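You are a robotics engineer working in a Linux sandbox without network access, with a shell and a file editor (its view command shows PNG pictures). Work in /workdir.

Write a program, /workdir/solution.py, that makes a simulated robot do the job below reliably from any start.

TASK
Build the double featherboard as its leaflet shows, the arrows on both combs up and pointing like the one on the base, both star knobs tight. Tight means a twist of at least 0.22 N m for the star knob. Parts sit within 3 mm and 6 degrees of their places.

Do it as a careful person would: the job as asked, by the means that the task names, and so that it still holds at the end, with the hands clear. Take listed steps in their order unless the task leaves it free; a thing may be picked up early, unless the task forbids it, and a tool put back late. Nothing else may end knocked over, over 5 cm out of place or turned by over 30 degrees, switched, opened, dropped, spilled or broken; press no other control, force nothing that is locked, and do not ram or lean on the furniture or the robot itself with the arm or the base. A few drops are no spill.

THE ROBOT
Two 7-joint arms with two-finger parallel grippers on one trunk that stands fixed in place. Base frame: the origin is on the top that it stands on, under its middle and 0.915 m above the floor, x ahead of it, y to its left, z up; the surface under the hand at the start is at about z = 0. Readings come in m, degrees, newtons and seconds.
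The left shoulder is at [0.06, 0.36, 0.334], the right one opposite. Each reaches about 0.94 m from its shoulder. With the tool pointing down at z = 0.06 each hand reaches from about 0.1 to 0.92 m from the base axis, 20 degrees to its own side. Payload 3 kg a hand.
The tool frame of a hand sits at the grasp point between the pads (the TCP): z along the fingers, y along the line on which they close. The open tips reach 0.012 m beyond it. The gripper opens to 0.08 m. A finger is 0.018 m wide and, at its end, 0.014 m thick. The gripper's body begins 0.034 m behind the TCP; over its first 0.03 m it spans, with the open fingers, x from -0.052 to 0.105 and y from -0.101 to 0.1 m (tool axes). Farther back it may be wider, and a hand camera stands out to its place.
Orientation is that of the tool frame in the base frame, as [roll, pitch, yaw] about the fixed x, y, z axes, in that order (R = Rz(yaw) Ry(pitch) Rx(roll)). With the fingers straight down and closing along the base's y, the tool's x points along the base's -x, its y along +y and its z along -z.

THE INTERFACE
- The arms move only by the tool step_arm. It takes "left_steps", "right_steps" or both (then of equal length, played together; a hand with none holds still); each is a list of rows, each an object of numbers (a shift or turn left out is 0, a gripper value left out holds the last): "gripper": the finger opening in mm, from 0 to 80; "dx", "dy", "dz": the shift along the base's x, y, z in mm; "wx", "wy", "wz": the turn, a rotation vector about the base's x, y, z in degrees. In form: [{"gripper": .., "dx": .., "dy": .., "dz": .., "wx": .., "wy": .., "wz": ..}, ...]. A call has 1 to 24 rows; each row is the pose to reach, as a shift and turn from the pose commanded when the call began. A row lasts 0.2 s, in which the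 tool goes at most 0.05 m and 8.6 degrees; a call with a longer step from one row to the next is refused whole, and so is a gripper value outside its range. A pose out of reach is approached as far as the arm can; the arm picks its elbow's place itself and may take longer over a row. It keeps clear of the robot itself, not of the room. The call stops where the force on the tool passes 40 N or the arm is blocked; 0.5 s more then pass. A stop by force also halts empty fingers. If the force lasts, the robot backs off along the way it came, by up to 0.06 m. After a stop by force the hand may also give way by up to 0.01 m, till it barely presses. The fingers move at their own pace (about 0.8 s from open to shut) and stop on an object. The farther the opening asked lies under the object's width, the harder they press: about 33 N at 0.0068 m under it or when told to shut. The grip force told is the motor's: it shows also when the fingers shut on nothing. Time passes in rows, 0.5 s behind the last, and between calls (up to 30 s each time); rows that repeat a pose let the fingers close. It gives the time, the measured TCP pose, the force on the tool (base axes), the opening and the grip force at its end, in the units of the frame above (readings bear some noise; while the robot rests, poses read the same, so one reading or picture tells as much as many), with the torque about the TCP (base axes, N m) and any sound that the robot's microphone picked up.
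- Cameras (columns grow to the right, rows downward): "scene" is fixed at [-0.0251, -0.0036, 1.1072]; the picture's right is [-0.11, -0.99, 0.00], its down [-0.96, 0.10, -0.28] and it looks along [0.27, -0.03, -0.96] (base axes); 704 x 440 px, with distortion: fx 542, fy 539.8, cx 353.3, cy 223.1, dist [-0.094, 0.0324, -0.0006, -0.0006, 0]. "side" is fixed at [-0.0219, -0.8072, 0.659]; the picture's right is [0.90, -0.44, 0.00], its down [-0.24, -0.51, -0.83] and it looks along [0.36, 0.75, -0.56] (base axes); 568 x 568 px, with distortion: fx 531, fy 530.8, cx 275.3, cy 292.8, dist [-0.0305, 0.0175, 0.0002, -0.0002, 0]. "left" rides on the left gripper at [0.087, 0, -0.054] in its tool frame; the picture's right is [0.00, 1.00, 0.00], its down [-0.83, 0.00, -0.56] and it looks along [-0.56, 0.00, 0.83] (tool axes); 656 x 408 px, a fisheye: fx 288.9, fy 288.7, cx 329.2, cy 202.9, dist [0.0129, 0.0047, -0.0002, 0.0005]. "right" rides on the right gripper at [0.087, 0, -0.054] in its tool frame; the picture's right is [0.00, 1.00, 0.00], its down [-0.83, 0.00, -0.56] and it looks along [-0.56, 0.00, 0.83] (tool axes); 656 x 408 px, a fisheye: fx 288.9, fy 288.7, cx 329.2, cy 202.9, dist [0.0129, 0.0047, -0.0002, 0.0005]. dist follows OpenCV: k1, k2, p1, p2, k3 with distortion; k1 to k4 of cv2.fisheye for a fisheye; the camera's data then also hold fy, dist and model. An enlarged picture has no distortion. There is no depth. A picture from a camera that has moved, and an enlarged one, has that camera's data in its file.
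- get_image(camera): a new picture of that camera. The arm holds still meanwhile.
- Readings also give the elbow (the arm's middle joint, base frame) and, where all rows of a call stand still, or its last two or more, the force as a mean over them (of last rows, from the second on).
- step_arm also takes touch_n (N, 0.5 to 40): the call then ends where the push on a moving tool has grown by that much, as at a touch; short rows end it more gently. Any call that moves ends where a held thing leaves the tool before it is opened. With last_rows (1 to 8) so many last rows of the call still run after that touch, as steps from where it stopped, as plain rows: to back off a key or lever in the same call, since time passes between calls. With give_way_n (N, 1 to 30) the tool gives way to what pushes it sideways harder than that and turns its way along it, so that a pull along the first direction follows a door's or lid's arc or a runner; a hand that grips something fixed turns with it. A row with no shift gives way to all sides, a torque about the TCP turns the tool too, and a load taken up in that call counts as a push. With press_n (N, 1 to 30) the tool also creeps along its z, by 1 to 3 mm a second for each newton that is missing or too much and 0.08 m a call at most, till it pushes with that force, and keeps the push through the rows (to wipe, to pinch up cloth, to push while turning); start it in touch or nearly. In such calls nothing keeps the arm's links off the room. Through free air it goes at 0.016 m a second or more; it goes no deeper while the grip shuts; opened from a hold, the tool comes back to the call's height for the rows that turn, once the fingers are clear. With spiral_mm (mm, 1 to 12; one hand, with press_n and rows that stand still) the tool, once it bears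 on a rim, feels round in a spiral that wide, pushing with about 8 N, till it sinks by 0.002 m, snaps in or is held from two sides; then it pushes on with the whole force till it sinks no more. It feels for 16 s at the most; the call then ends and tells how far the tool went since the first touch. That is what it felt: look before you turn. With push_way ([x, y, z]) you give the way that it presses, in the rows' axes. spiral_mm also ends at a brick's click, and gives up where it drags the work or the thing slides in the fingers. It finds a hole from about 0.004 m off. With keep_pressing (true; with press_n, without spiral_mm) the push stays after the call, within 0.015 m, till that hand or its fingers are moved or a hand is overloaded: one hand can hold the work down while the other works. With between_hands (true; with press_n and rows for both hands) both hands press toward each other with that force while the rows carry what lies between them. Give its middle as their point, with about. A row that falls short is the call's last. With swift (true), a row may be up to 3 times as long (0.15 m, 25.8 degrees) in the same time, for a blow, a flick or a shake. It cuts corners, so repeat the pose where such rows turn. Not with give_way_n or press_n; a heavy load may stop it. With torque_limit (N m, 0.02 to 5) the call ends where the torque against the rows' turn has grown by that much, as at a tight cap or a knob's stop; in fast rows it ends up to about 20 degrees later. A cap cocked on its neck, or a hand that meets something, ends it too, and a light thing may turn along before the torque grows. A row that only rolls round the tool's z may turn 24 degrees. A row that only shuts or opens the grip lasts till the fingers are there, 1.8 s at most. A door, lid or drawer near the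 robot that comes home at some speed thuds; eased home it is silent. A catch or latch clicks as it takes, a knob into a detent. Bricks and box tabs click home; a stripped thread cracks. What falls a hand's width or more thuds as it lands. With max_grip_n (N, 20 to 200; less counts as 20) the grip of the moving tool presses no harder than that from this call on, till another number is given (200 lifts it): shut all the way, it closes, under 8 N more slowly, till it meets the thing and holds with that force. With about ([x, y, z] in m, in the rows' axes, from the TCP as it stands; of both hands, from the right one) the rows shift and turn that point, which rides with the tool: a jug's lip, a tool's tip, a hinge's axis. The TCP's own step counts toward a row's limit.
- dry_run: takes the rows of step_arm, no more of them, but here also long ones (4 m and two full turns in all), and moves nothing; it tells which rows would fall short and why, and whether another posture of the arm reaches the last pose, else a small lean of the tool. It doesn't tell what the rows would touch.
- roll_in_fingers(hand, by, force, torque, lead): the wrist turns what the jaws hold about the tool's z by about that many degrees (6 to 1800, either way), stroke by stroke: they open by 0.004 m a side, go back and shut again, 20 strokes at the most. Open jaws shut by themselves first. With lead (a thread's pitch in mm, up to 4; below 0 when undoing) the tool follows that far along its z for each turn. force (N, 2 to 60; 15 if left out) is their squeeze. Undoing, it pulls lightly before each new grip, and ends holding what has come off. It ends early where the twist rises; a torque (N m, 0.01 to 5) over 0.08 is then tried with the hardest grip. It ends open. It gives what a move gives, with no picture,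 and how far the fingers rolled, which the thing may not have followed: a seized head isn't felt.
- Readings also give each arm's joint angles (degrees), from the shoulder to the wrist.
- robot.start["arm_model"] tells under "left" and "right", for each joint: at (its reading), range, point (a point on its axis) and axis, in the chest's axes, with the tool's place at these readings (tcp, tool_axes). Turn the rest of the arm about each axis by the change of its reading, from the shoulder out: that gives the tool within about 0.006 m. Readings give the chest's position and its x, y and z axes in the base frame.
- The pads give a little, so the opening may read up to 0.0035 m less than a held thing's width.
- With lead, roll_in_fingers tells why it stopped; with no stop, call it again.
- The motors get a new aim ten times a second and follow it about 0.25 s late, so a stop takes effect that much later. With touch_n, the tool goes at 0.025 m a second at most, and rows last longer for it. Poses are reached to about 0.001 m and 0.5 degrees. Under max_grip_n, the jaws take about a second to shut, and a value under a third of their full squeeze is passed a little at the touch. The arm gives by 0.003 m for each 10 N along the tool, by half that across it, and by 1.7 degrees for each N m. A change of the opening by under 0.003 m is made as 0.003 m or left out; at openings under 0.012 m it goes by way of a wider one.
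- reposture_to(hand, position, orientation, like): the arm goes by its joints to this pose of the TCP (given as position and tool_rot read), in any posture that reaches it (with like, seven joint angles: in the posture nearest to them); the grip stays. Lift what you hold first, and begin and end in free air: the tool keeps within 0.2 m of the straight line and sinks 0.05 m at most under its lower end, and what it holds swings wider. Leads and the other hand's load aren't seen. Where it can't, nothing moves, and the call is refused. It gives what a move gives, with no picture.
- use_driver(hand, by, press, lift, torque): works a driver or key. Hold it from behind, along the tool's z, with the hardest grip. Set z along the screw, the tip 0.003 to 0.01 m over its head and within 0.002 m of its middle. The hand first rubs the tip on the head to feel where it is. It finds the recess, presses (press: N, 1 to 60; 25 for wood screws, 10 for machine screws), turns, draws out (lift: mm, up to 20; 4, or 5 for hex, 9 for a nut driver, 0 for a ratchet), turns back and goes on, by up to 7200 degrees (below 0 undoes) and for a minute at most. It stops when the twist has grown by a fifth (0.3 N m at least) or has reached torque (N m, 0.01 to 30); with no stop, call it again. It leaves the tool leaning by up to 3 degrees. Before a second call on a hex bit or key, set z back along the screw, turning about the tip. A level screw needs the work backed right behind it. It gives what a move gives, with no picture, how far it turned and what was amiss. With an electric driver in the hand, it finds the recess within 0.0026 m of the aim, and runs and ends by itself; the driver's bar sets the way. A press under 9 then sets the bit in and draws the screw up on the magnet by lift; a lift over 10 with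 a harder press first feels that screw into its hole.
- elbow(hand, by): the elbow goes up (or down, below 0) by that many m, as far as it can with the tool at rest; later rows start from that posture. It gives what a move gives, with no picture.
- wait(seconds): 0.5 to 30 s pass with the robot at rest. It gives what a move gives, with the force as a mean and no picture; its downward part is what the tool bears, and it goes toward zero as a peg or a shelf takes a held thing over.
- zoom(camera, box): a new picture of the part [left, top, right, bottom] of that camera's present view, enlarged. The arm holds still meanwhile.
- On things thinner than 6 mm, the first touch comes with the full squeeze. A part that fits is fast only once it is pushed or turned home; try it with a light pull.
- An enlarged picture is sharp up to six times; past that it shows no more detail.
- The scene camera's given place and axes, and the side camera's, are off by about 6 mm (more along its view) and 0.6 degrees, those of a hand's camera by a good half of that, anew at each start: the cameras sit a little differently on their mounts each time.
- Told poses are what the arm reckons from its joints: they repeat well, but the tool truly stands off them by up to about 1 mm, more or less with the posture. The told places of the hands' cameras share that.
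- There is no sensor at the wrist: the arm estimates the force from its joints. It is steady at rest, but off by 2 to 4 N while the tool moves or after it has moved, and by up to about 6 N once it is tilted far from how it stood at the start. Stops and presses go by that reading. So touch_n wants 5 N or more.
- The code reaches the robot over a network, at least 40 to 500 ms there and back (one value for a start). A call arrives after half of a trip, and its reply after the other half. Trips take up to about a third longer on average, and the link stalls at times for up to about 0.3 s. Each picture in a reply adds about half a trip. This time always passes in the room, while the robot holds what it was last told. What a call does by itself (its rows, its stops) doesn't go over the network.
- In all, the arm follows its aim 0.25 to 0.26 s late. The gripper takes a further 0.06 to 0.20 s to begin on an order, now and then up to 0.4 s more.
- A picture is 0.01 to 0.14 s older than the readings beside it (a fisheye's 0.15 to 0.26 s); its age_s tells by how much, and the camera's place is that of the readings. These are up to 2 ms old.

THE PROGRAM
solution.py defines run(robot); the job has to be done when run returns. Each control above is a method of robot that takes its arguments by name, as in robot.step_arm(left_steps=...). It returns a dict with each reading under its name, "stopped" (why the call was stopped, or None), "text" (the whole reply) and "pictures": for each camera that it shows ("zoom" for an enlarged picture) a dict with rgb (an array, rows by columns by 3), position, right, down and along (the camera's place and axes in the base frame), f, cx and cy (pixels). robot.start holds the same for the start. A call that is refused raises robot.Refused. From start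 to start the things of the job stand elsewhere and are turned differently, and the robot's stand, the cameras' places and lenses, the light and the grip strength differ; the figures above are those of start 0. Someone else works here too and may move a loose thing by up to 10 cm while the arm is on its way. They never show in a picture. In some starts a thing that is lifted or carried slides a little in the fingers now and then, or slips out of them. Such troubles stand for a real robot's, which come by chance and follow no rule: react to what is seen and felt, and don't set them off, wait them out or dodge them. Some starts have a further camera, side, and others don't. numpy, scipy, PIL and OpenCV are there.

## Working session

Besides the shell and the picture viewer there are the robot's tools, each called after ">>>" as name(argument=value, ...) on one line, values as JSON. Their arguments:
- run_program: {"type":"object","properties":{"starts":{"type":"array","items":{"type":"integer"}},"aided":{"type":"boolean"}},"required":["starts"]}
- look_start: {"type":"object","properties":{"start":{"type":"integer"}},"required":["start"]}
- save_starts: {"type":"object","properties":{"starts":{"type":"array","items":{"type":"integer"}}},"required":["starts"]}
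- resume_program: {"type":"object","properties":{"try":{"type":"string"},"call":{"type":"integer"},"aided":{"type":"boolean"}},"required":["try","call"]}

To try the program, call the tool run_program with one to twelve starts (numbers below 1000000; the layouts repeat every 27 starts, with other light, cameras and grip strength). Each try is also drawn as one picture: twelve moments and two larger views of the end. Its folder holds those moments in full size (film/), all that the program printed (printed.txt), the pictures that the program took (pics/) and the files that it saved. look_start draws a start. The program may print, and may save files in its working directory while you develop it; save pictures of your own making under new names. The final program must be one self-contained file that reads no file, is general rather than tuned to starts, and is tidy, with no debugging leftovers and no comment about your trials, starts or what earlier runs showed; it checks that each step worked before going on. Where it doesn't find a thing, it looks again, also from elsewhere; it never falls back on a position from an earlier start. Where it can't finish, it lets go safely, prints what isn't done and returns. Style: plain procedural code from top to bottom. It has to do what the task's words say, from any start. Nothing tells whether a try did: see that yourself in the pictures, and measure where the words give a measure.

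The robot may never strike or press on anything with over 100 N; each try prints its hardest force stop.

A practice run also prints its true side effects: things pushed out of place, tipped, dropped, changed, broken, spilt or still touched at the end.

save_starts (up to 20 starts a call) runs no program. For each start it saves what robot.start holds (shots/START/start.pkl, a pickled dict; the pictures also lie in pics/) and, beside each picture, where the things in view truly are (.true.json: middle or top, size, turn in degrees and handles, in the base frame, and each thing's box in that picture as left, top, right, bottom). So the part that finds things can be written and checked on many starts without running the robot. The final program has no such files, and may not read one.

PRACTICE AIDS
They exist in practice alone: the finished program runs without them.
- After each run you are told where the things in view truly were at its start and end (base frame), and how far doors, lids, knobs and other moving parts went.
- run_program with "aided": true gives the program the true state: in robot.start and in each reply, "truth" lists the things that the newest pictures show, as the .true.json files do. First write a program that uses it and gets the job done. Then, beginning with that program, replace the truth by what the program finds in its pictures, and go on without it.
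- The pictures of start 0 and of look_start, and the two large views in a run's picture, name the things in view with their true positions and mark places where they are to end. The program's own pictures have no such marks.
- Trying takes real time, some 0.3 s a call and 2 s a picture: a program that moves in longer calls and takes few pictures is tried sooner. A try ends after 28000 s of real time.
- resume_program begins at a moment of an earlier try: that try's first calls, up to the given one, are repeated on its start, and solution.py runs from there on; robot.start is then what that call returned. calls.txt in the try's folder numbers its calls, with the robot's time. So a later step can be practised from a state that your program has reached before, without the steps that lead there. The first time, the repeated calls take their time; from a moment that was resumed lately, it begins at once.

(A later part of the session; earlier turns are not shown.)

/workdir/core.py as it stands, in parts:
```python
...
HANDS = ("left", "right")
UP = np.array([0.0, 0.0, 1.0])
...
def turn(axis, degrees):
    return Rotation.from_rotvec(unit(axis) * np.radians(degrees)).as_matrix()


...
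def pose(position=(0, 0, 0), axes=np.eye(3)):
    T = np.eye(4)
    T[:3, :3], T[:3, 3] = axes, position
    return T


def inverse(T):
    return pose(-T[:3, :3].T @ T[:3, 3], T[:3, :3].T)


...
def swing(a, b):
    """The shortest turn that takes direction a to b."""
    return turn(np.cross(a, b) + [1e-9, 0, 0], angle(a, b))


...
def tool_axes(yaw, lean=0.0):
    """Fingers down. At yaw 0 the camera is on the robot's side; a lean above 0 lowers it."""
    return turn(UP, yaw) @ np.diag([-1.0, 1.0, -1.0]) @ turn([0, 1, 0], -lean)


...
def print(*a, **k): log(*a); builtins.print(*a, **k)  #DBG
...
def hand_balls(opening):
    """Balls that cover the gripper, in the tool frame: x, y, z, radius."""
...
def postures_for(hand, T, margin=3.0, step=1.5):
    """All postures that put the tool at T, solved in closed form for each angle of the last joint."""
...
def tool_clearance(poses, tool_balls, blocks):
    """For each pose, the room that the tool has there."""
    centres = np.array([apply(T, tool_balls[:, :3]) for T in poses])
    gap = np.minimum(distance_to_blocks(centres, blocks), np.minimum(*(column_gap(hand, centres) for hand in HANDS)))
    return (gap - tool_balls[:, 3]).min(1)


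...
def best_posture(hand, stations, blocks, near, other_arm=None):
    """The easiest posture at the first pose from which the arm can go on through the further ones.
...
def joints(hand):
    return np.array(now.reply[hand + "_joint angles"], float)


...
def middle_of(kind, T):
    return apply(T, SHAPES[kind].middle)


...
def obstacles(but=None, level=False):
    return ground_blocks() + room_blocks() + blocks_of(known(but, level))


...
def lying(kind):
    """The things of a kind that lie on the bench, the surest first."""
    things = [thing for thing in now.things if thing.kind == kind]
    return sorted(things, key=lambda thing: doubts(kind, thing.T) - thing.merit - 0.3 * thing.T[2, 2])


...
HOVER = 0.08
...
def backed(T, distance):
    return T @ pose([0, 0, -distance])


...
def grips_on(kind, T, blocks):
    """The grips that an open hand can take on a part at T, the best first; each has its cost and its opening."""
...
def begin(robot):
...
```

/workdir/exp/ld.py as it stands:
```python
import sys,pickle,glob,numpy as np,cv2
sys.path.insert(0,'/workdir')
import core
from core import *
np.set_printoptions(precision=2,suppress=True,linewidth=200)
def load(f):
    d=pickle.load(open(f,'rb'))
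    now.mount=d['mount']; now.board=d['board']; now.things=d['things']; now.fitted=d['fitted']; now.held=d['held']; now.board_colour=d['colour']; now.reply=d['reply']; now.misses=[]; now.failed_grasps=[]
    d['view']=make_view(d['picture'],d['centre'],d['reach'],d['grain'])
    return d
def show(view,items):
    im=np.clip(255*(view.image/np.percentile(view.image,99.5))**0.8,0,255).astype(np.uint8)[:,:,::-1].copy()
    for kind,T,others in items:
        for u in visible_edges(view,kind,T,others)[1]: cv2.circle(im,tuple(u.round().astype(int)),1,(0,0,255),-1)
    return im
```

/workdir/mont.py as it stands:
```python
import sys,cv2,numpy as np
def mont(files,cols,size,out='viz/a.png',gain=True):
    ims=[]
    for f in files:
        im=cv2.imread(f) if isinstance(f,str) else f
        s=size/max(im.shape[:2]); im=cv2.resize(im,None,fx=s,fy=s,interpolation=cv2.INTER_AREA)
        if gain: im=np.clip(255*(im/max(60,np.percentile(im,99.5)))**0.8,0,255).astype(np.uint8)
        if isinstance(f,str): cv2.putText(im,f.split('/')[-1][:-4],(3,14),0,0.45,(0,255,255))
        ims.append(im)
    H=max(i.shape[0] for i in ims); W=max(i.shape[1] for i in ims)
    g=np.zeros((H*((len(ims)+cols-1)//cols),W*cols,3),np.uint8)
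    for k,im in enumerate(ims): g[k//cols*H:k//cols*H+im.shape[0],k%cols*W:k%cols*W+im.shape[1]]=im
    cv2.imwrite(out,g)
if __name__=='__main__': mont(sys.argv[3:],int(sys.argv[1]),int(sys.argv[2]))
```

>>> run_program(starts=[188,189,190,191,192,193,194,195,196,197,198,199])

```text
start 188: the program ran to its end; ended at 961 s after 598 calls; force stops 0; side effects: none; picture: runs/046_start188/film.png
truly, at the start (base frame, m): maple featherboard comb middle [0.285, 0.234, 0.027], turned -90.0 degrees; aluminium spacer middle [0.401, -0.092, 0.022], turned 145.0 degrees; brass washer middle [0.27, -0.235, 0.021], turned -180.0 degrees; maple featherboard comb middle [0.415, 0.234, 0.027], turned -90.0 degrees; aluminium spacer middle [0.484, 0.095, 0.022], turned -78.0 degrees; brass washer middle [0.36, -0.235, 0.021], turned -180.0 degrees; star knob middle [0.458, -0.2, 0.024], turned 5.0 degrees; star knob middle [0.194, -0.174, 0.012], turned -80.0 degrees; trivet leaflet middle [0.631, -0.2, 0.133], turned -90.0 degrees; featherboard leaflet middle [0.631, 0.24, 0.133], turned -90.0 degrees; ear defenders middle [0.58, -0.516, 0.041], turned -90.0 degrees; fixings box latch middle [0.464, -0.691, 0.141], turned to 0.0 degrees (shut 0.0, open 100.0); blue kit board middle [0.36, 0.0, 0.01], turned -90.0 degrees; steel bench weight middle [0.32, -0.641, 0.101], turned -90.0 degrees; hinge middle [0.53, -0.745, 0.093], turned -90.0 degrees; featherboard base middle [0.287, 0.0, 0.051], turned -90.0 degrees
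truly, at the end (base frame, m): maple featherboard comb middle [0.325, -0.001, 0.035], turned -90.0 degrees; aluminium spacer middle [0.31, -0.046, 0.052], turned -136.0 degrees; brass washer middle [0.311, 0.044, 0.077], turned 167.0 degrees; maple featherboard comb middle [0.324, -0.001, 0.069], turned -90.0 degrees; aluminium spacer middle [0.311, 0.044, 0.052], turned -76.0 degrees; brass washer middle [0.31, -0.045, 0.077], turned -167.0 degrees; star knob middle [0.31, -0.046, 0.09], turned 44.0 degrees; star knob middle [0.311, 0.044, 0.09], turned -126.0 degrees; fixings box latch middle [0.464, -0.691, 0.141], turned to 0.0 degrees (shut 0.0, open 100.0); steel bench weight middle [0.32, -0.641, 0.101], turned -90.0 degrees; ear defenders middle [0.58, -0.516, 0.041], turned -90.0 degrees; dowel box lid middle [0.32, -0.641, 0.068], turned -96.0 degrees; featherboard leaflet middle [0.631, 0.24, 0.133], turned -90.0 degrees; trivet leaflet middle [0.631, -0.2, 0.133], turned -90.0 degrees; dowel box middle [0.32, -0.641, 0.03], turned -96.0 degrees
truly, parts that move: fixings box latch turns from 0 (shut) to 100 (open) degrees: 0 at the start, 0 to 0 on the way, 0 at the end
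At the upper comb: a comb slipped out of the left hand
At the upper comb: no hand can take the comb at [0.326 0.124 0.021], so it was pushed
At the first knob: the right hand got no proper hold of a knob
At the first knob: a knob slipped out of the right hand
The featherboard is built and both knobs are tight.

start 189: the program ran to its end; ended at 816 s after 494 calls; force stops 0; side effects: none; picture: runs/046_start189/film.png
truly, at the start (base frame, m): maple featherboard comb middle [0.285, 0.234, 0.027], turned -90.0 degrees; aluminium spacer middle [0.45, -0.34, 0.022], turned -113.0 degrees; brass washer middle [0.27, -0.235, 0.021], turned 180.0 degrees; maple featherboard comb middle [0.415, 0.234, 0.027], turned -90.0 degrees; aluminium spacer middle [0.311, -0.369, 0.022], turned -108.0 degrees; brass washer middle [0.36, -0.235, 0.021], turned 180.0 degrees; star knob middle [0.211, -0.208, 0.024], turned -163.0 degrees; star knob middle [0.367, -0.086, 0.024], turned 94.0 degrees; trivet leaflet middle [0.631, -0.2, 0.133], turned -90.0 degrees; ear defenders middle [0.58, -0.516, 0.041], turned -90.0 degrees; steel bench weight middle [0.32, -0.641, 0.101], turned -90.0 degrees; fixings box latch middle [0.464, -0.691, 0.141], turned to 0.0 degrees (shut 0.0, open 100.0); dowel box lid middle [0.32, -0.641, 0.068], turned -96.0 degrees; featherboard leaflet middle [0.638, 0.24, 0.133], turned -91.0 degrees; dowel box middle [0.32, -0.641, 0.03], turned -96.0 degrees; blue kit board middle [0.36, 0.0, 0.01], turned -90.0 degrees
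truly, at the end (base frame, m): maple featherboard comb middle [0.326, -0.002, 0.035], turned -91.0 degrees; aluminium spacer middle [0.311, 0.044, 0.052], turned -143.0 degrees; brass washer middle [0.311, 0.044, 0.077], turned 168.0 degrees; maple featherboard comb middle [0.326, -0.003, 0.069], turned -92.0 degrees; aluminium spacer middle [0.31, -0.046, 0.052], turned -79.0 degrees; brass washer middle [0.31, -0.045, 0.077], turned 131.0 degrees; star knob middle [0.311, 0.044, 0.09], turned -8.0 degrees; star knob middle [0.31, -0.046, 0.09], turned 102.0 degrees; fixings box latch middle [0.464, -0.691, 0.141], turned to 0.0 degrees (shut 0.0, open 100.0); steel bench weight middle [0.32, -0.641, 0.101], turned -90.0 degrees; ear defenders middle [0.58, -0.516, 0.041], turned -90.0 degrees; dowel box lid middle [0.32, -0.641, 0.068], turned -96.0 degrees; featherboard leaflet middle [0.638, 0.24, 0.133], turned -91.0 degrees; trivet leaflet middle [0.631, -0.2, 0.133], turned -90.0 degrees; dowel box middle [0.32, -0.641, 0.03], turned -96.0 degrees; hinge middle [0.53, -0.745, 0.093], turned -90.0 degrees
truly, parts that move: fixings box latch turns from 0 (shut) to 100 (open) degrees: 0 at the start, 0 to 0 on the way, 0 at the end
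At the lower comb: the right hand got no proper hold of a knob
The featherboard is built and both knobs are tight.

start 190: the program ran to its end; ended at 748 s after 474 calls; force stops 0; side effects: none; picture: runs/046_start190/film.png
truly, at the start (base frame, m): maple featherboard comb middle [0.285, 0.234, 0.027], turned -90.0 degrees; aluminium spacer middle [0.211, -0.323, 0.022], turned -127.0 degrees; brass washer middle [0.27, -0.235, 0.021], turned 180.0 degrees; maple featherboard comb middle [0.415, 0.234, 0.027], turned -90.0 degrees; aluminium spacer middle [0.463, -0.011, 0.022], turned 173.0 degrees; brass washer middle [0.36, -0.235, 0.021], turned 180.0 degrees; star knob middle [0.364, -0.393, 0.012], turned 167.0 degrees; star knob middle [0.453, -0.073, 0.024], turned -97.0 degrees; featherboard leaflet middle [0.631, 0.24, 0.133], turned -90.0 degrees; trivet leaflet middle [0.631, -0.2, 0.133], turned -90.0 degrees; blue kit board middle [0.36, 0.0, 0.01], turned -90.0 degrees; ear defenders middle [0.58, -0.516, 0.041], turned -90.0 degrees; featherboard base middle [0.287, 0.0, 0.051], turned -90.0 degrees; fixings box latch middle [0.464, -0.691, 0.141], turned to 0.0 degrees (shut 0.0, open 100.0); steel bench weight middle [0.32, -0.641, 0.101], turned -90.0 degrees
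truly, at the end (base frame, m): maple featherboard comb middle [0.324, 0.001, 0.035], turned -90.0 degrees; aluminium spacer middle [0.309, 0.046, 0.052], turned 18.0 degrees; brass washer middle [0.309, 0.046, 0.077], turned 13.0 degrees; maple featherboard comb middle [0.324, -0.001, 0.069], turned -91.0 degrees; aluminium spacer middle [0.31, -0.044, 0.052], turned 142.0 degrees; brass washer middle [0.31, -0.044, 0.077], turned 111.0 degrees; star knob middle [0.31, -0.044, 0.09], turned -108.0 degrees; star knob middle [0.31, 0.046, 0.09], turned 79.0 degrees; fixings box latch middle [0.464, -0.691, 0.141], turned to 0.0 degrees (shut 0.0, open 100.0); steel bench weight middle [0.32, -0.641, 0.101], turned -90.0 degrees; ear defenders middle [0.58, -0.516, 0.041], turned -90.0 degrees; dowel box lid middle [0.32, -0.641, 0.068], turned -96.0 degrees; featherboard leaflet middle [0.631, 0.24, 0.133], turned -90.0 degrees; trivet leaflet middle [0.631, -0.2, 0.133], turned -90.0 degrees; dowel box middle [0.32, -0.641, 0.03], turned -96.0 degrees; hinge middle [0.53, -0.745, 0.093], turned -90.0 degrees
truly, parts that move: fixings box latch turns from 0 (shut) to 100 (open) degrees: 0 at the start, 0 to 0 on the way, 0 at the end
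The featherboard is built and both knobs are tight.

start 191: the program ran to its end; ended at 999 s after 551 calls; force stops 0; side effects: none; picture: runs/046_start191/film.png
truly, at the start (base frame, m): maple featherboard comb middle [0.285, 0.234, 0.027], turned -90.0 degrees; aluminium spacer middle [0.488, 0.09, 0.022], turned -10.0 degrees; brass washer middle [0.27, -0.235, 0.021], turned 180.0 degrees; maple featherboard comb middle [0.415, 0.234, 0.027], turned -90.0 degrees; aluminium spacer middle [0.379, 0.124, 0.022], turned 119.0 degrees; brass washer middle [0.36, -0.235, 0.021], turned 180.0 degrees; star knob middle [0.304, -0.286, 0.024], turned -104.0 degrees; star knob middle [0.419, -0.235, 0.024], turned -52.0 degrees; featherboard leaflet middle [0.631, 0.24, 0.133], turned -90.0 degrees; trivet leaflet middle [0.631, -0.2, 0.133], turned -90.0 degrees; ear defenders middle [0.58, -0.516, 0.041], turned -90.0 degrees; fixings box latch middle [0.464, -0.691, 0.141], turned to 0.0 degrees (shut 0.0, open 100.0); steel bench weight middle [0.32, -0.641, 0.101], turned -90.0 degrees
truly, at the end (base frame, m): maple featherboard comb middle [0.328, 0.001, 0.035], turned -93.0 degrees; aluminium spacer middle [0.315, 0.047, 0.052], turned 16.0 degrees; brass washer middle [0.315, 0.047, 0.077], turned -28.0 degrees; maple featherboard comb middle [0.329, 0.0, 0.069], turned -94.0 degrees; aluminium spacer middle [0.311, -0.043, 0.052], turned 89.0 degrees; brass washer middle [0.311, -0.042, 0.077], turned -76.0 degrees; star knob middle [0.311, -0.043, 0.09], turned -138.0 degrees; star knob middle [0.316, 0.047, 0.09], turned 125.0 degrees; fixings box latch middle [0.464, -0.691, 0.141], turned to 0.0 degrees (shut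 0.0, open 100.0); steel bench weight middle [0.32, -0.641, 0.101], turned -90.0 degrees; ear defenders middle [0.58, -0.516, 0.041], turned -90.0 degrees; dowel box lid middle [0.32, -0.641, 0.068], turned -96.0 degrees; featherboard leaflet middle [0.631, 0.24, 0.133], turned -90.0 degrees; trivet leaflet middle [0.631, -0.2, 0.133], turned -90.0 degrees; dowel box middle [0.32, -0.641, 0.03], turned -96.0 degrees
truly, parts that move: fixings box latch turns from 0 (shut) to 100 (open) degrees: 0 at the start, 0 to 0 on the way, 0 at the end
At the first spacer: the spacer is not where it was
At the upper comb: a comb slipped out of the left hand
At the first washer: a washer slipped out of the left hand
The featherboard is built and both knobs are tight.

start 192: the program ran to its end; ended at 852 s after 477 calls; force stops 0; side effects: none; picture: runs/046_start192/film.png
truly, at the start (base frame, m): maple featherboard comb middle [0.235, 0.284, 0.027], turned -90.0 degrees; aluminium spacer middle [0.169, 0.116, 0.022], turned -87.0 degrees; brass washer middle [0.22, -0.185, 0.021], turned 180.0 degrees; maple featherboard comb middle [0.365, 0.284, 0.027], turned -90.0 degrees; aluminium spacer middle [0.332, -0.081, 0.022], turned 117.0 degrees; brass washer middle [0.31, -0.185, 0.021], turned 180.0 degrees; star knob middle [0.266, -0.37, 0.018], turned 76.0 degrees; star knob middle [0.384, -0.023, 0.024], turned -150.0 degrees; featherboard leaflet middle [0.581, 0.29, 0.133], turned -90.0 degrees; ear defenders middle [0.53, -0.466, 0.041], turned -90.0 degrees; trivet leaflet middle [0.581, -0.15, 0.133], turned -90.0 degrees; fixings box latch middle [0.414, -0.641, 0.141], turned to 0.0 degrees (shut 0.0, open 100.0); blue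 kit board middle [0.31, 0.05, 0.01], turned -90.0 degrees; hinge middle [0.48, -0.695, 0.093], turned -90.0 degrees; steel bench weight middle [0.27, -0.591, 0.101], turned -90.0 degrees; featherboard base middle [0.237, 0.05, 0.051], turned -90.0 degrees
truly, at the end (base frame, m): maple featherboard comb middle [0.275, 0.05, 0.035], turned -90.0 degrees; aluminium spacer middle [0.261, 0.005, 0.052], turned -116.0 degrees; brass washer middle [0.26, 0.095, 0.077], turned 154.0 degrees; maple featherboard comb middle [0.276, 0.05, 0.069], turned -91.0 degrees; aluminium spacer middle [0.26, 0.095, 0.052], turned 13.0 degrees; brass washer middle [0.26, 0.006, 0.077], turned 26.0 degrees; star knob middle [0.2, -0.423, 0.018], turned 91.0 degrees; star knob middle [0.261, 0.005, 0.09], turned -139.0 degrees; fixings box latch middle [0.414, -0.641, 0.141], turned to 0.0 degrees (shut 0.0, open 100.0); ear defenders middle [0.53, -0.466, 0.041], turned -90.0 degrees; featherboard leaflet middle [0.581, 0.29, 0.133], turned -90.0 degrees; steel bench weight middle [0.27, -0.591, 0.101], turned -90.0 degrees; dowel box lid middle [0.27, -0.591, 0.068], turned -96.0 degrees; hinge middle [0.48, -0.695, 0.093], turned -90.0 degrees; dowel box middle [0.27, -0.591, 0.03], turned -96.0 degrees; trivet leaflet middle [0.583, -0.149, 0.133], turned -90.0 degrees
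truly, parts that move: fixings box latch turns from 0 (shut) to 100 (open) degrees: 0 at the start, 0 to 0 on the way, 0 at the end
At the lower comb: the base is not where it was
At the second knob: the right hand got no proper hold of a knob
At the second knob: the knob can neither be taken nor pushed clear
At the second knob: the knob can neither be taken nor pushed clear
At the second knob: the knob can neither be taken nor pushed clear
At the second knob: the knob can neither be taken nor pushed clear
At the second knob: the knob can neither be taken nor pushed clear
At the second knob: the knob can neither be taken nor pushed clear
At the second knob: the knob can neither be taken nor pushed clear
At the second knob: the knob can neither be taken nor pushed clear
At the second knob: the knob can neither be taken nor pushed clear
At the second knob: the knob can neither be taken nor pushed clear
At the second knob: the knob can neither be taken nor pushed clear
At the second knob: the knob can neither be taken nor pushed clear
At the second knob: the knob can neither be taken nor pushed clear
Stopping: the second knob kept going wrong
Not done: the second knob is not fitted, the second knob is not tight

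start 193: the program ran to its end; ended at 863 s after 544 calls; force stops 0; side effects: none; picture: runs/046_start193/film.png
truly, at the start (base frame, m): maple featherboard comb middle [0.235, 0.334, 0.027], turned -90.0 degrees; aluminium spacer middle [0.338, 0.028, 0.022], turned 109.0 degrees; brass washer middle [0.22, -0.135, 0.021], turned 180.0 degrees; maple featherboard comb middle [0.365, 0.334, 0.027], turned -90.0 degrees; aluminium spacer middle [0.332, 0.082, 0.022], turned -38.0 degrees; brass washer middle [0.31, -0.135, 0.021], turned 180.0 degrees; star knob middle [0.372, -0.037, 0.024], turned 39.0 degrees; star knob middle [0.184, -0.055, 0.024], turned -38.0 degrees; trivet leaflet middle [0.581, -0.1, 0.133], turned -90.0 degrees; featherboard leaflet middle [0.584, 0.34, 0.133], turned -91.0 degrees; blue kit board middle [0.31, 0.1, 0.01], turned -90.0 degrees; featherboard base middle [0.237, 0.1, 0.051], turned -90.0 degrees; ear defenders middle [0.53, -0.416, 0.041], turned -90.0 degrees
truly, at the end (base frame, m): maple featherboard comb middle [0.274, 0.1, 0.035], turned -91.0 degrees; aluminium spacer middle [0.26, 0.146, 0.052], turned 155.0 degrees; brass washer middle [0.26, 0.146, 0.077], turned 0.0 degrees; maple featherboard comb middle [0.276, 0.1, 0.069], turned -91.0 degrees; aluminium spacer middle [0.26, 0.056, 0.052], turned -82.0 degrees; brass washer middle [0.26, 0.056, 0.077], turned -155.0 degrees; star knob middle [0.26, 0.056, 0.09], turned -155.0 degrees; star knob middle [0.261, 0.146, 0.09], turned 148.0 degrees; fixings box latch middle [0.414, -0.591, 0.141], turned to 0.0 degrees (shut 0.0, open 100.0); steel bench weight middle [0.27, -0.541, 0.101], turned -90.0 degrees; featherboard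 leaflet middle [0.584, 0.34, 0.133], turned -91.0 degrees; ear defenders middle [0.53, -0.416, 0.041], turned -90.0 degrees; dowel box lid middle [0.27, -0.541, 0.068], turned -96.0 degrees; hinge middle [0.48, -0.645, 0.093], turned -90.0 degrees; fixings box lid middle [0.48, -0.741, 0.15], turned -90.0 degrees; dowel box middle [0.27, -0.541, 0.03], turned -96.0 degrees
truly, parts that move: fixings box latch turns from 0 (shut) to 100 (open) degrees: 0 at the start, 0 to 0 on the way, 0 at the end
At the second knob: the knob is not where it was
The featherboard is built and both knobs are tight.

start 194: the program ran to its end; ended at 806 s after 484 calls; force stops 0; side effects: none; picture: runs/046_start194/film.png
truly, at the start (base frame, m): maple featherboard comb middle [0.235, 0.284, 0.027], turned -90.0 degrees; aluminium spacer middle [0.455, -0.032, 0.022], turned 143.0 degrees; brass washer middle [0.22, -0.185, 0.021], turned 180.0 degrees; maple featherboard comb middle [0.365, 0.284, 0.027], turned -90.0 degrees; aluminium spacer middle [0.313, -0.287, 0.022], turned 113.0 degrees; brass washer middle [0.31, -0.185, 0.021], turned 180.0 degrees; star knob middle [0.393, -0.298, 0.024], turned 76.0 degrees; star knob middle [0.446, -0.088, 0.024], turned -107.0 degrees; trivet leaflet middle [0.581, -0.15, 0.133], turned -90.0 degrees; ear defenders middle [0.53, -0.466, 0.041], turned -90.0 degrees; featherboard leaflet middle [0.581, 0.29, 0.133], turned -90.0 degrees; fixings box latch middle [0.414, -0.641, 0.141], turned to 0.0 degrees (shut 0.0, open 100.0); steel bench weight middle [0.27, -0.591, 0.101], turned -90.0 degrees; dowel box lid middle [0.27, -0.591, 0.068], turned -96.0 degrees; blue kit board middle [0.31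, 0.05, 0.01], turned -90.0 degrees; dowel box middle [0.27, -0.591, 0.03], turned -96.0 degrees
truly, at the end (base frame, m): maple featherboard comb middle [0.275, 0.051, 0.035], turned -90.0 degrees; aluminium spacer middle [0.26, 0.007, 0.052], turned 111.0 degrees; brass washer middle [0.259, 0.097, 0.077], turned 176.0 degrees; maple featherboard comb middle [0.275, 0.051, 0.069], turned -92.0 degrees; aluminium spacer middle [0.259, 0.097, 0.052], turned -142.0 degrees; brass washer middle [0.259, 0.008, 0.077], turned 51.0 degrees; star knob middle [0.26, 0.007, 0.09], turned -104.0 degrees; star knob middle [0.26, 0.097, 0.09], turned 89.0 degrees; fixings box latch middle [0.414, -0.641, 0.141], turned to 0.0 degrees (shut 0.0, open 100.0); ear defenders middle [0.53, -0.466, 0.041], turned -90.0 degrees; featherboard leaflet middle [0.581, 0.29, 0.133], turned -90.0 degrees; steel bench weight middle [0.27, -0.591, 0.101], turned -90.0 degrees; dowel box lid middle [0.27, -0.591, 0.068], turned -96.0 degrees; hinge middle [0.48, -0.695, 0.093], turned -90.0 degrees; dowel box middle [0.27, -0.591, 0.03], turned -96.0 degrees; trivet leaflet middle [0.581, -0.15, 0.133], turned -90.0 degrees
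truly, parts that move: fixings box latch turns from 0 (shut) to 100 (open) degrees: 0 at the start, 0 to 0 on the way, 0 at the end
The featherboard is built and both knobs are tight.

start 195: the program ran to its end; ended at 951 s after 598 calls; force stops 0; side effects: none; picture: runs/046_start195/film.png
truly, at the start (base frame, m): maple featherboard comb middle [0.285, 0.234, 0.027], turned -90.0 degrees; aluminium spacer middle [0.335, -0.404, 0.011], turned -175.0 degrees; brass washer middle [0.27, -0.235, 0.021], turned 180.0 degrees; maple featherboard comb middle [0.415, 0.234, 0.027], turned -90.0 degrees; aluminium spacer middle [0.414, 0.112, 0.022], turned -52.0 degrees; brass washer middle [0.36, -0.235, 0.021], turned 180.0 degrees; star knob middle [0.431, -0.274, 0.024], turned 50.0 degrees; star knob middle [0.241, -0.317, 0.024], turned 80.0 degrees; featherboard leaflet middle [0.631, 0.245, 0.133], turned -89.0 degrees; trivet leaflet middle [0.631, -0.2, 0.133], turned -90.0 degrees; blue kit board middle [0.36, 0.0, 0.01], turned -90.0 degrees; ear defenders middle [0.58, -0.516, 0.041], turned -90.0 degrees; featherboard base middle [0.287, 0.0, 0.051], turned -90.0 degrees
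truly, at the end (base frame, m): maple featherboard comb middle [0.327, 0.002, 0.035], turned -90.0 degrees; aluminium spacer middle [0.312, -0.041, 0.052], turned -180.0 degrees; brass washer middle [0.313, 0.049, 0.077], turned 178.0 degrees; maple featherboard comb middle [0.329, 0.002, 0.069], turned -90.0 degrees; aluminium spacer middle [0.313, 0.048, 0.052], turned -9.0 degrees; brass washer middle [0.312, -0.041, 0.077], turned -39.0 degrees; star knob middle [0.312, -0.042, 0.09], turned -115.0 degrees; star knob middle [0.313, 0.048, 0.09], turned -87.0 degrees; fixings box latch middle [0.464, -0.691, 0.141], turned to 0.0 degrees (shut 0.0, open 100.0); steel bench weight middle [0.32, -0.641, 0.101], turned -90.0 degrees; ear defenders middle [0.58, -0.516, 0.041], turned -90.0 degrees; dowel box lid middle [0.32, -0.641, 0.068], turned -96.0 degrees; featherboard leaflet middle [0.631, 0.245, 0.133], turned -89.0 degrees; trivet leaflet middle [0.631, -0.2, 0.133], turned -90.0 degrees; dowel box middle [0.32, -0.641, 0.03], turned -96.0 degrees
truly, parts that move: fixings box latch turns from 0 (shut) to 100 (open) degrees: 0 at the start, 0 to 0 on the way, 0 at the end
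At the second spacer: a spacer slipped out of the right hand
At the first knob: the left arm has no room where it is to go
At the first knob: a knob slipped out of the right hand
The featherboard is built and both knobs are tight.

start 196: the program ran to its end; ended at 820 s after 467 calls; force stops 0; side effects: none; picture: runs/046_start196/film.png
truly, at the start (base frame, m): maple featherboard comb middle [0.285, 0.334, 0.027], turned -90.0 degrees; aluminium spacer middle [0.319, -0.016, 0.022], turned 31.0 degrees; brass washer middle [0.27, -0.135, 0.021], turned 180.0 degrees; maple featherboard comb middle [0.415, 0.334, 0.027], turned -90.0 degrees; aluminium spacer middle [0.325, 0.229, 0.022], turned 37.0 degrees; brass washer middle [0.36, -0.135, 0.021], turned 180.0 degrees; star knob middle [0.239, -0.27, 0.024], turned -1.0 degrees; star knob middle [0.433, 0.012, 0.024], turned 38.0 degrees; featherboard leaflet middle [0.638, 0.361, 0.133], turned -91.0 degrees; trivet leaflet middle [0.631, -0.1, 0.133], turned -90.0 degrees; blue kit board middle [0.36, 0.1, 0.01], turned -90.0 degrees; featherboard base middle [0.287, 0.1, 0.051], turned -90.0 degrees; ear defenders middle [0.58, -0.416, 0.041], turned -90.0 degrees
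truly, at the end (base frame, m): maple featherboard comb middle [0.325, 0.099, 0.035], turned -90.0 degrees; aluminium spacer middle [0.311, 0.054, 0.052], turned 75.0 degrees; brass washer middle [0.311, 0.144, 0.077], turned 170.0 degrees; maple featherboard comb middle [0.326, 0.098, 0.069], turned -92.0 degrees; aluminium spacer middle [0.311, 0.144, 0.052], turned -24.0 degrees; brass washer middle [0.31, 0.055, 0.077], turned -44.0 degrees; star knob middle [0.31, 0.055, 0.09], turned 116.0 degrees; star knob middle [0.311, 0.145, 0.09], turned -161.0 degrees; fixings box latch middle [0.464, -0.591, 0.141], turned to 0.0 degrees (shut 0.0, open 100.0); steel bench weight middle [0.32, -0.541, 0.101], turned -90.0 degrees; dowel box lid middle [0.32, -0.541, 0.068], turned -96.0 degrees; ear defenders middle [0.58, -0.416, 0.041], turned -90.0 degrees; featherboard leaflet middle [0.638, 0.361, 0.133], turned -91.0 degrees; hinge middle [0.53, -0.645, 0.093], turned -90.0 degrees; dowel box middle [0.32, -0.541, 0.03], turned -96.0 degrees; fixings box lid middle [0.53, -0.741, 0.15], turned -90.0 degrees
truly, parts that move: fixings box latch turns from 0 (shut) to 100 (open) degrees: 0 at the start, 0 to 0 on the way, 0 at the end
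The featherboard is built and both knobs are tight.

start 197: the program ran to its end; ended at 904 s after 509 calls; force stops 0; side effects: none; picture: runs/046_start197/film.png
truly, at the start (base frame, m): maple featherboard comb middle [0.285, 0.284, 0.027], turned -90.0 degrees; aluminium spacer middle [0.188, -0.127, 0.011], turned 90.0 degrees; brass washer middle [0.27, -0.185, 0.021], turned 180.0 degrees; maple featherboard comb middle [0.415, 0.284, 0.027], turned -90.0 degrees; aluminium spacer middle [0.193, 0.099, 0.01], turned -54.0 degrees; brass washer middle [0.36, -0.185, 0.021], turned 180.0 degrees; star knob middle [0.424, -0.113, 0.024], turned 62.0 degrees; star knob middle [0.452, -0.039, 0.024], turned 97.0 degrees; featherboard leaflet middle [0.631, 0.29, 0.133], turned -90.0 degrees; trivet leaflet middle [0.631, -0.15, 0.133], turned -90.0 degrees; ear defenders middle [0.58, -0.466, 0.041], turned -90.0 degrees
truly, at the end (base frame, m): maple featherboard comb middle [0.326, 0.05, 0.035], turned -90.0 degrees; aluminium spacer middle [0.311, 0.005, 0.052], turned -45.0 degrees; brass washer middle [0.311, 0.095, 0.077], turned 179.0 degrees; maple featherboard comb middle [0.327, 0.049, 0.069], turned -91.0 degrees; aluminium spacer middle [0.312, 0.095, 0.052], turned -53.0 degrees; brass washer middle [0.311, 0.006, 0.077], turned 49.0 degrees; star knob middle [0.312, 0.096, 0.09], turned -97.0 degrees; star knob middle [0.311, 0.006, 0.09], turned -109.0 degrees; fixings box latch middle [0.464, -0.641, 0.141], turned to 0.0 degrees (shut 0.0, open 100.0); steel bench weight middle [0.32, -0.591, 0.101], turned -90.0 degrees; ear defenders middle [0.58, -0.466, 0.041], turned -90.0 degrees; dowel box lid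 middle [0.32, -0.591, 0.068], turned -96.0 degrees; featherboard leaflet middle [0.631, 0.29, 0.133], turned -90.0 degrees; dowel box middle [0.32, -0.591, 0.03], turned -96.0 degrees; hinge middle [0.53, -0.695, 0.093], turned -90.0 degrees; fixings box lid middle [0.53, -0.791, 0.15], turned -90.0 degrees
truly, parts that move: fixings box latch turns from 0 (shut) to 100 (open) degrees: 0 at the start, 0 to 0 on the way, 0 at the end
At the second knob: a knob slipped out of the right hand
The featherboard is built and both knobs are tight.

start 198: the program ran to its end; ended at 893 s after 490 calls; force stops 0; side effects: none; picture: runs/046_start198/film.png
truly, at the start (base frame, m): maple featherboard comb middle [0.235, 0.334, 0.027], turned -90.0 degrees; aluminium spacer middle [0.419, 0.208, 0.022], turned 130.0 degrees; brass washer middle [0.22, -0.135, 0.021], turned 180.0 degrees; maple featherboard comb middle [0.365, 0.334, 0.027], turned -90.0 degrees; aluminium spacer middle [0.162, 0.237, 0.022], turned 18.0 degrees; brass washer middle [0.31, -0.135, 0.021], turned 180.0 degrees; star knob middle [0.349, -0.274, 0.024], turned -2.0 degrees; star knob middle [0.37, -0.157, 0.024], turned -123.0 degrees; featherboard leaflet middle [0.581, 0.34, 0.133], turned -90.0 degrees; trivet leaflet middle [0.581, -0.1, 0.133], turned -90.0 degrees; ear defenders middle [0.53, -0.416, 0.041], turned -90.0 degrees
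truly, at the end (base frame, m): maple featherboard comb middle [0.275, 0.101, 0.035], turned -90.0 degrees; aluminium spacer middle [0.26, 0.145, 0.052], turned 84.0 degrees; brass washer middle [0.26, 0.145, 0.077], turned -1.0 degrees; maple featherboard comb middle [0.273, 0.1, 0.069], turned -90.0 degrees; aluminium spacer middle [0.26, 0.055, 0.052], turned -87.0 degrees; brass washer middle [0.259, 0.056, 0.077], turned 180.0 degrees; star knob middle [0.26, 0.146, 0.09], turned 84.0 degrees; star knob middle [0.26, 0.056, 0.09], turned 27.0 degrees; fixings box latch middle [0.414, -0.591, 0.141], turned to 0.0 degrees (shut 0.0, open 100.0); steel bench weight middle [0.27, -0.541, 0.101], turned -90.0 degrees; featherboard leaflet middle [0.581, 0.34, 0.133], turned -90.0 degrees; ear defenders middle [0.53, -0.416, 0.041], turned -90.0 degrees; dowel box lid middle [0.27, -0.541, 0.068], turned -96.0 degrees; hinge middle [0.48, -0.645, 0.093], turned -90.0 degrees; fixings box lid middle [0.48, -0.741, 0.15], turned -90.0 degrees; dowel box middle [0.27, -0.541, 0.03], turned -96.0 degrees
truly, parts that move: fixings box latch turns from 0 (shut) to 100 (open) degrees: 0 at the start, 0 to 0 on the way, 0 at the end
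The featherboard is built and both knobs are tight.

start 199: the program ran to its end; ended at 996 s after 598 calls; force stops 0; side effects: none; picture: runs/046_start199/film.png
truly, at the start (base frame, m): maple featherboard comb middle [0.285, 0.384, 0.027], turned -90.0 degrees; aluminium spacer middle [0.494, 0.226, 0.022], turned 54.0 degrees; brass washer middle [0.27, -0.085, 0.021], turned -180.0 degrees; maple featherboard comb middle [0.415, 0.384, 0.027], turned -90.0 degrees; aluminium spacer middle [0.206, -0.199, 0.022], turned -157.0 degrees; brass washer middle [0.36, -0.085, 0.021], turned -180.0 degrees; star knob middle [0.174, 0.039, 0.018], turned 102.0 degrees; star knob middle [0.26, -0.179, 0.024], turned 57.0 degrees; trivet leaflet middle [0.631, -0.05, 0.133], turned -90.0 degrees; featherboard leaflet middle [0.641, 0.418, 0.133], turned -90.0 degrees; blue kit board middle [0.36, 0.15, 0.01], turned -90.0 degrees; featherboard base middle [0.287, 0.15, 0.051], turned -90.0 degrees; ear defenders middle [0.58, -0.366, 0.041], turned -90.0 degrees
truly, at the end (base frame, m): maple featherboard comb middle [0.325, 0.149, 0.035], turned -91.0 degrees; aluminium spacer middle [0.311, 0.195, 0.052], turned -71.0 degrees; brass washer middle [0.31, 0.195, 0.077], turned -166.0 degrees; maple featherboard comb middle [0.326, 0.148, 0.069], turned -92.0 degrees; aluminium spacer middle [0.31, 0.104, 0.052], turned -8.0 degrees; brass washer middle [0.31, 0.105, 0.077], turned 49.0 degrees; star knob middle [0.311, 0.195, 0.09], turned -89.0 degrees; star knob middle [0.31, 0.105, 0.09], turned 62.0 degrees; fixings box latch middle [0.464, -0.541, 0.141], turned to 0.0 degrees (shut 0.0, open 100.0); steel bench weight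 middle [0.32, -0.491, 0.101], turned -90.0 degrees; dowel box lid middle [0.32, -0.491, 0.068], turned -96.0 degrees; ear defenders middle [0.58, -0.366, 0.041], turned -90.0 degrees; featherboard leaflet middle [0.641, 0.418, 0.133], turned -90.0 degrees; fixings box lid middle [0.53, -0.691, 0.15], turned -90.0 degrees; dowel box middle [0.32, -0.491, 0.03], turned -96.0 degrees; clear fixings box middle [0.525, -0.69, 0.111], turned -90.0 degrees
truly, parts that move: fixings box latch turns from 0 (shut) to 100 (open) degrees: 0 at the start, 0 to 0 on the way, 0 at the end
At the first spacer: a spacer slipped out of the left hand
At the first spacer: reposture_to was refused: it found no way there; nothing moved
The featherboard is built and both knobs are tight.
```

```bash
cd /workdir && awk '/watch/{f=1} f' runs/046_start192/log.txt | cut -c1-220 | head -24; ls runs/046_start192/*.pkl | tail -8; python3 mont.py 2 700 $(ls runs/046_start192/pics/*_right.png runs/046_start192/pics/*_left.png | sort -t/ -k4 | tail -1) runs/046_start192/film/$(ls runs/046_start192/film | tail -1) $(ls runs/046_start192/*hover.jpg | tail -1)
```

```text
[682] watch 0.68 [ 1.1  0.8 -0.3] tilt 0.3 yaw -1.1
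[682] plan right knob plan_setting_down lean 22 yaw -90 cost 141 459
[695] hover right knob 0.48 then 0.48 colour True at [ 0.2671 -0.3695  0.0181] moved [1.  1.6 0.4] tilt 89
[707] grasp right knob True opening 0.0 off [-0.9 -0.2 -0.3]
At the second knob: the right hand got no proper hold of a knob
[723] scan right [ 0.2661 -0.3711  0.012 ] [('base', [238, 50, 28], 0, 0.64), ('knob', [200, -424, 18], 89, 0.51)]
At the second knob: the knob can neither be taken nor pushed clear
[739] scan right [ 0.2005 -0.4236  0.012 ] [('base', [238, 50, 28], 0, 0.64), ('knob', [201, -424, 18], 91, 0.54)]
At the second knob: the knob can neither be taken nor pushed clear
[739] scan right [ 0.2006 -0.4236  0.012 ] [('base', [238, 50, 28], 0, 0.64), ('knob', [201, -424, 18], 91, 0.53)]
At the second knob: the knob can neither be taken nor pushed clear
[739] scan right [ 0.2006 -0.4236  0.012 ] [('base', [238, 50, 28], 0, 0.64), ('knob', [201, -424, 18], 91, 0.54)]
At the second knob: the knob can neither be taken nor pushed clear
[739] scan right [ 0.2006 -0.4236  0.012 ] [('base', [238, 50, 28], 0, 0.64), ('knob', [201, -424, 18], 91, 0.57)]
At the second knob: the knob can neither be taken nor pushed clear
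[739] scan right [ 0.2006 -0.4236  0.012 ] [('base', [238, 50, 28], 0, 0.64), ('knob', [201, -424, 18], 90, 0.52)]
At the second knob: the knob can neither be taken nor pushed clear
[739] scan right [ 0.2006 -0.4236  0.012 ] [('base', [238, 50, 28], 0, 0.64), ('knob', [201, -424, 18], 90, 0.53)]
At the second knob: the knob can neither be taken nor pushed clear
[739] scan right [ 0.2006 -0.4236  0.012 ] [('base', [238, 50, 28], 0, 0.64), ('knob', [201, -424, 18], 91, 0.51)]
At the second knob: the knob can neither be taken nor pushed clear
[739] scan right [ 0.2006 -0.4236  0.012 ] [('base', [238, 50, 28], 0, 0.64), ('knob', [201, -424, 18], 91, 0.54)]
At the second knob: the knob can neither be taken nor pushed clear
[739] scan right [ 0.2006 -0.4236  0.012 ] [('base', [238, 50, 28], 0, 0.64), ('knob', [201, -424, 18], 90, 0.53)]
runs/046_start192/v050_490_base.pkl
runs/046_start192/v051_490_inspect.pkl
runs/046_start192/v052_500_base.pkl
runs/046_start192/v053_500_inspect.pkl
runs/046_start192/v054_682_base.pkl
runs/046_start192/v055_682_inspect.pkl
runs/046_start192/v056_682_inspect.pkl
runs/046_start192/v057_695_hover.pkl
```

View /workdir/viz/a.png

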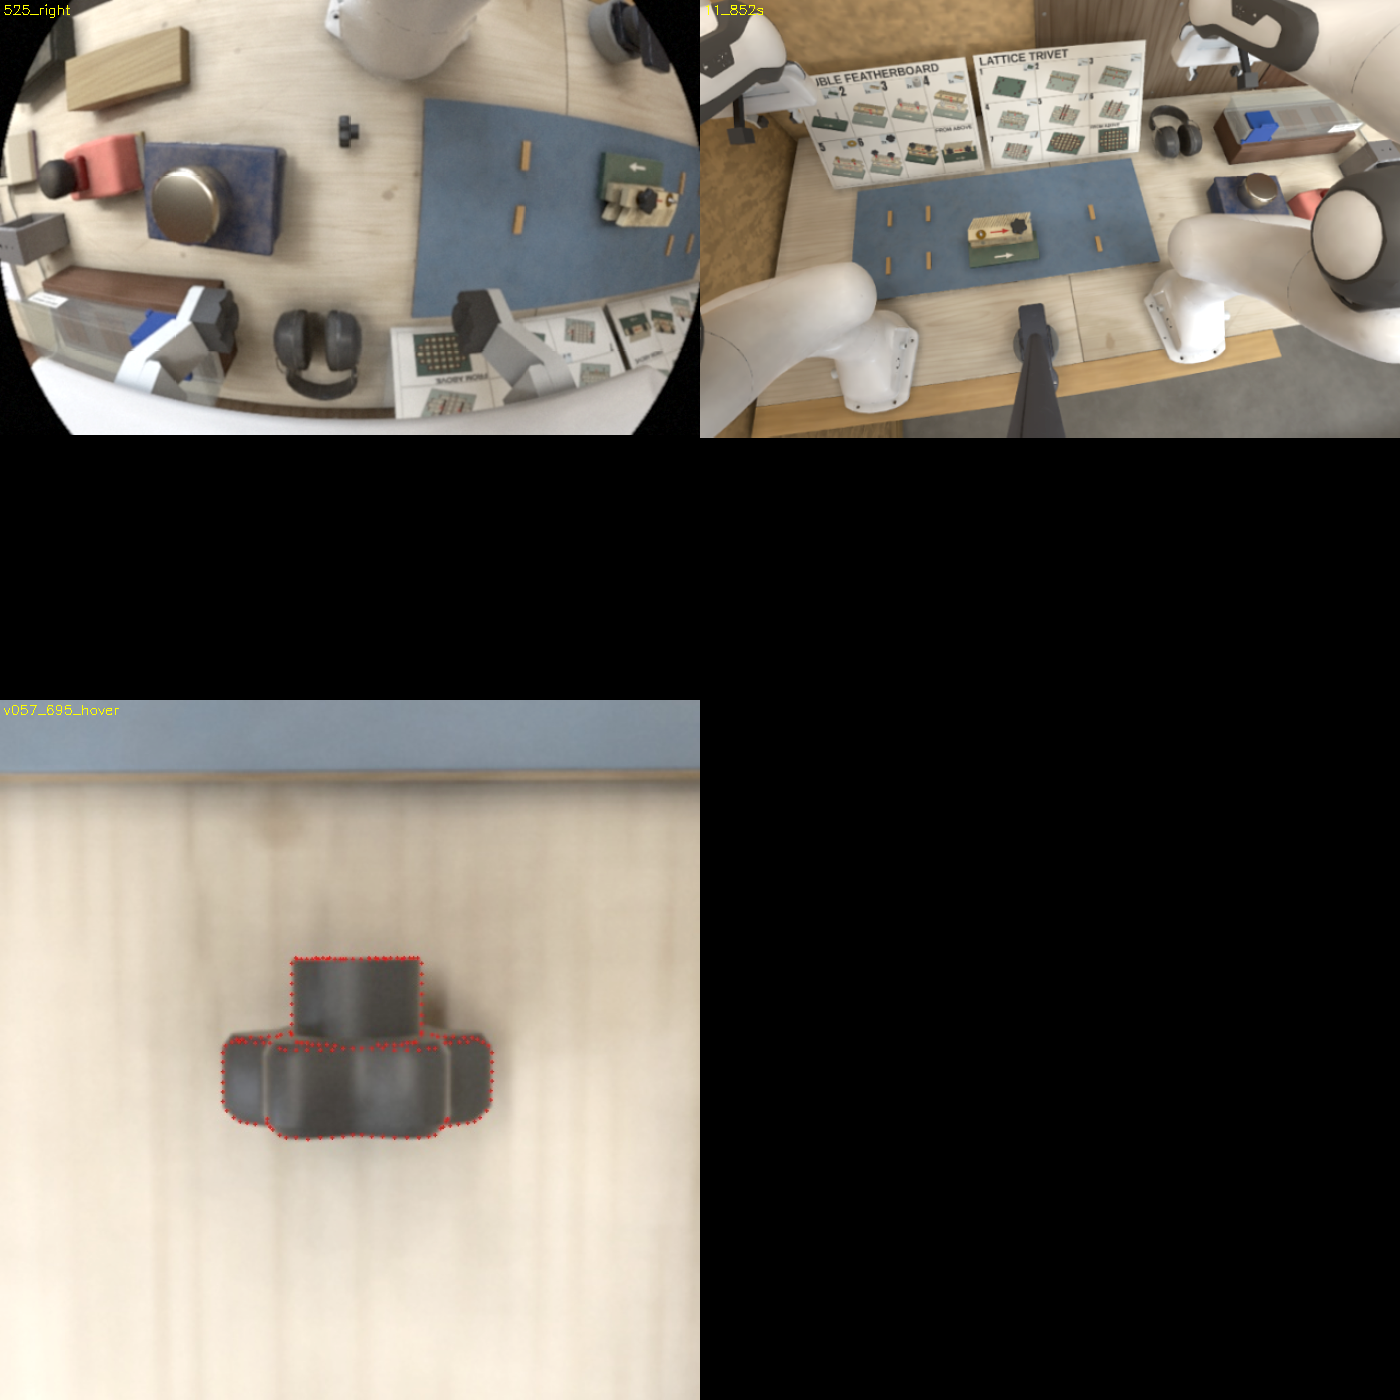

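```bash
cd /workdir/exp && export OMP_NUM_THREADS=1 OPENBLAS_NUM_THREADS=1 && cat > q7.py <<'EOF'
from ld import *
import pickle,time,json
st=pickle.load(open("/workdir/shots/"+sorted(__import__("os").listdir("/workdir/shots"))[0]+"/start.pkl","rb"))
class R: start=st
begin(R)
d=load('/workdir/runs/046_start192/v057_695_hover.pkl')
k=lying('knob')[0]; T=d['items'][0][1]
m=middle_of('knob',T)
k.T=pose([0.2005,-0.4236,m[2]],turn(UP,15))@pose(-m)@T
print(k.T)
blocks=obstacles(but=k)
gs=grips_on('knob',k.T,blocks)
print(len(gs))
for g in gs[:40]:
    at=k.T@inverse(g.T)
    print(round(g.cost),'z',at[:3,2].round(2),'y',at[:3,1].round(1),[(best_posture(h,[backed(at,HOVER),at],blocks,joints(h)) or [None])[0] for h in HANDS],[len(postures_for(h,at)) for h in HANDS])
p=np.array([0.2005,-0.4236,0.02])
for lean in (0,15,30,45,60):
  for bearing in range(0,360,30) if lean else (0,):
    z=turn(UP,bearing)@turn([0,1,0],-lean)@-UP
    res=[]
    for spin in range(0,360,45):
        at=pose(p,swing(-UP,z)@tool_axes(spin))
        if tool_clearance([at,backed(at,HOVER)],hand_balls(0.002),blocks).min()>0.001:
            for h in HANDS:
                f=best_posture(h,[backed(at,HOVER),at],blocks,joints(h))
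                if f: res.append((h[0],spin,round(f[0])))
    if res: print(lean,bearing,z.round(2),res)
EOF
python3 q7.py
```

```text
[[ 0.48  0.84  0.25  0.2 ]
 [ 0.12  0.23 -0.97 -0.41]
 [-0.87  0.49  0.01  0.02]
 [ 0.    0.    0.    1.  ]]
0
30 210 [-0.43 -0.25 -0.87] [('l', 135, 392)]
```

```bash
cd /workdir && python3 - <<'EOF'
import json,glob,collections,numpy as np
seen=collections.defaultdict(list)
for d in sorted(glob.glob('shots/*')):
    items={}
    for f in glob.glob(d+'/pics/*.true.json'):
        j=json.load(open(f))
        for t in (j if isinstance(j,list) else j.get('things',j)):
            items[t['name']]=t
    if 'blue kit board' not in items: continue
    b=np.array(items['blue kit board']['middle'])
    for n,t in items.items():
        seen[n].append((tuple((np.array(t.get('middle',t.get('top')))-[b[0],b[1],0]).round(3)),tuple(t['size']),t.get('turn')))
    seen['B'].append(tuple(b))
for n,v in seen.items():
    c=collections.Counter(map(str,v)); print(n,len(v),[k.replace('np.float64','') for k,_ in c.most_common(8 if n=='B' else 2)])
EOF
```

```text
Traceback (most recent call last):
  File "<stdin>", line 10, in <module>
KeyError: 'middle'
```

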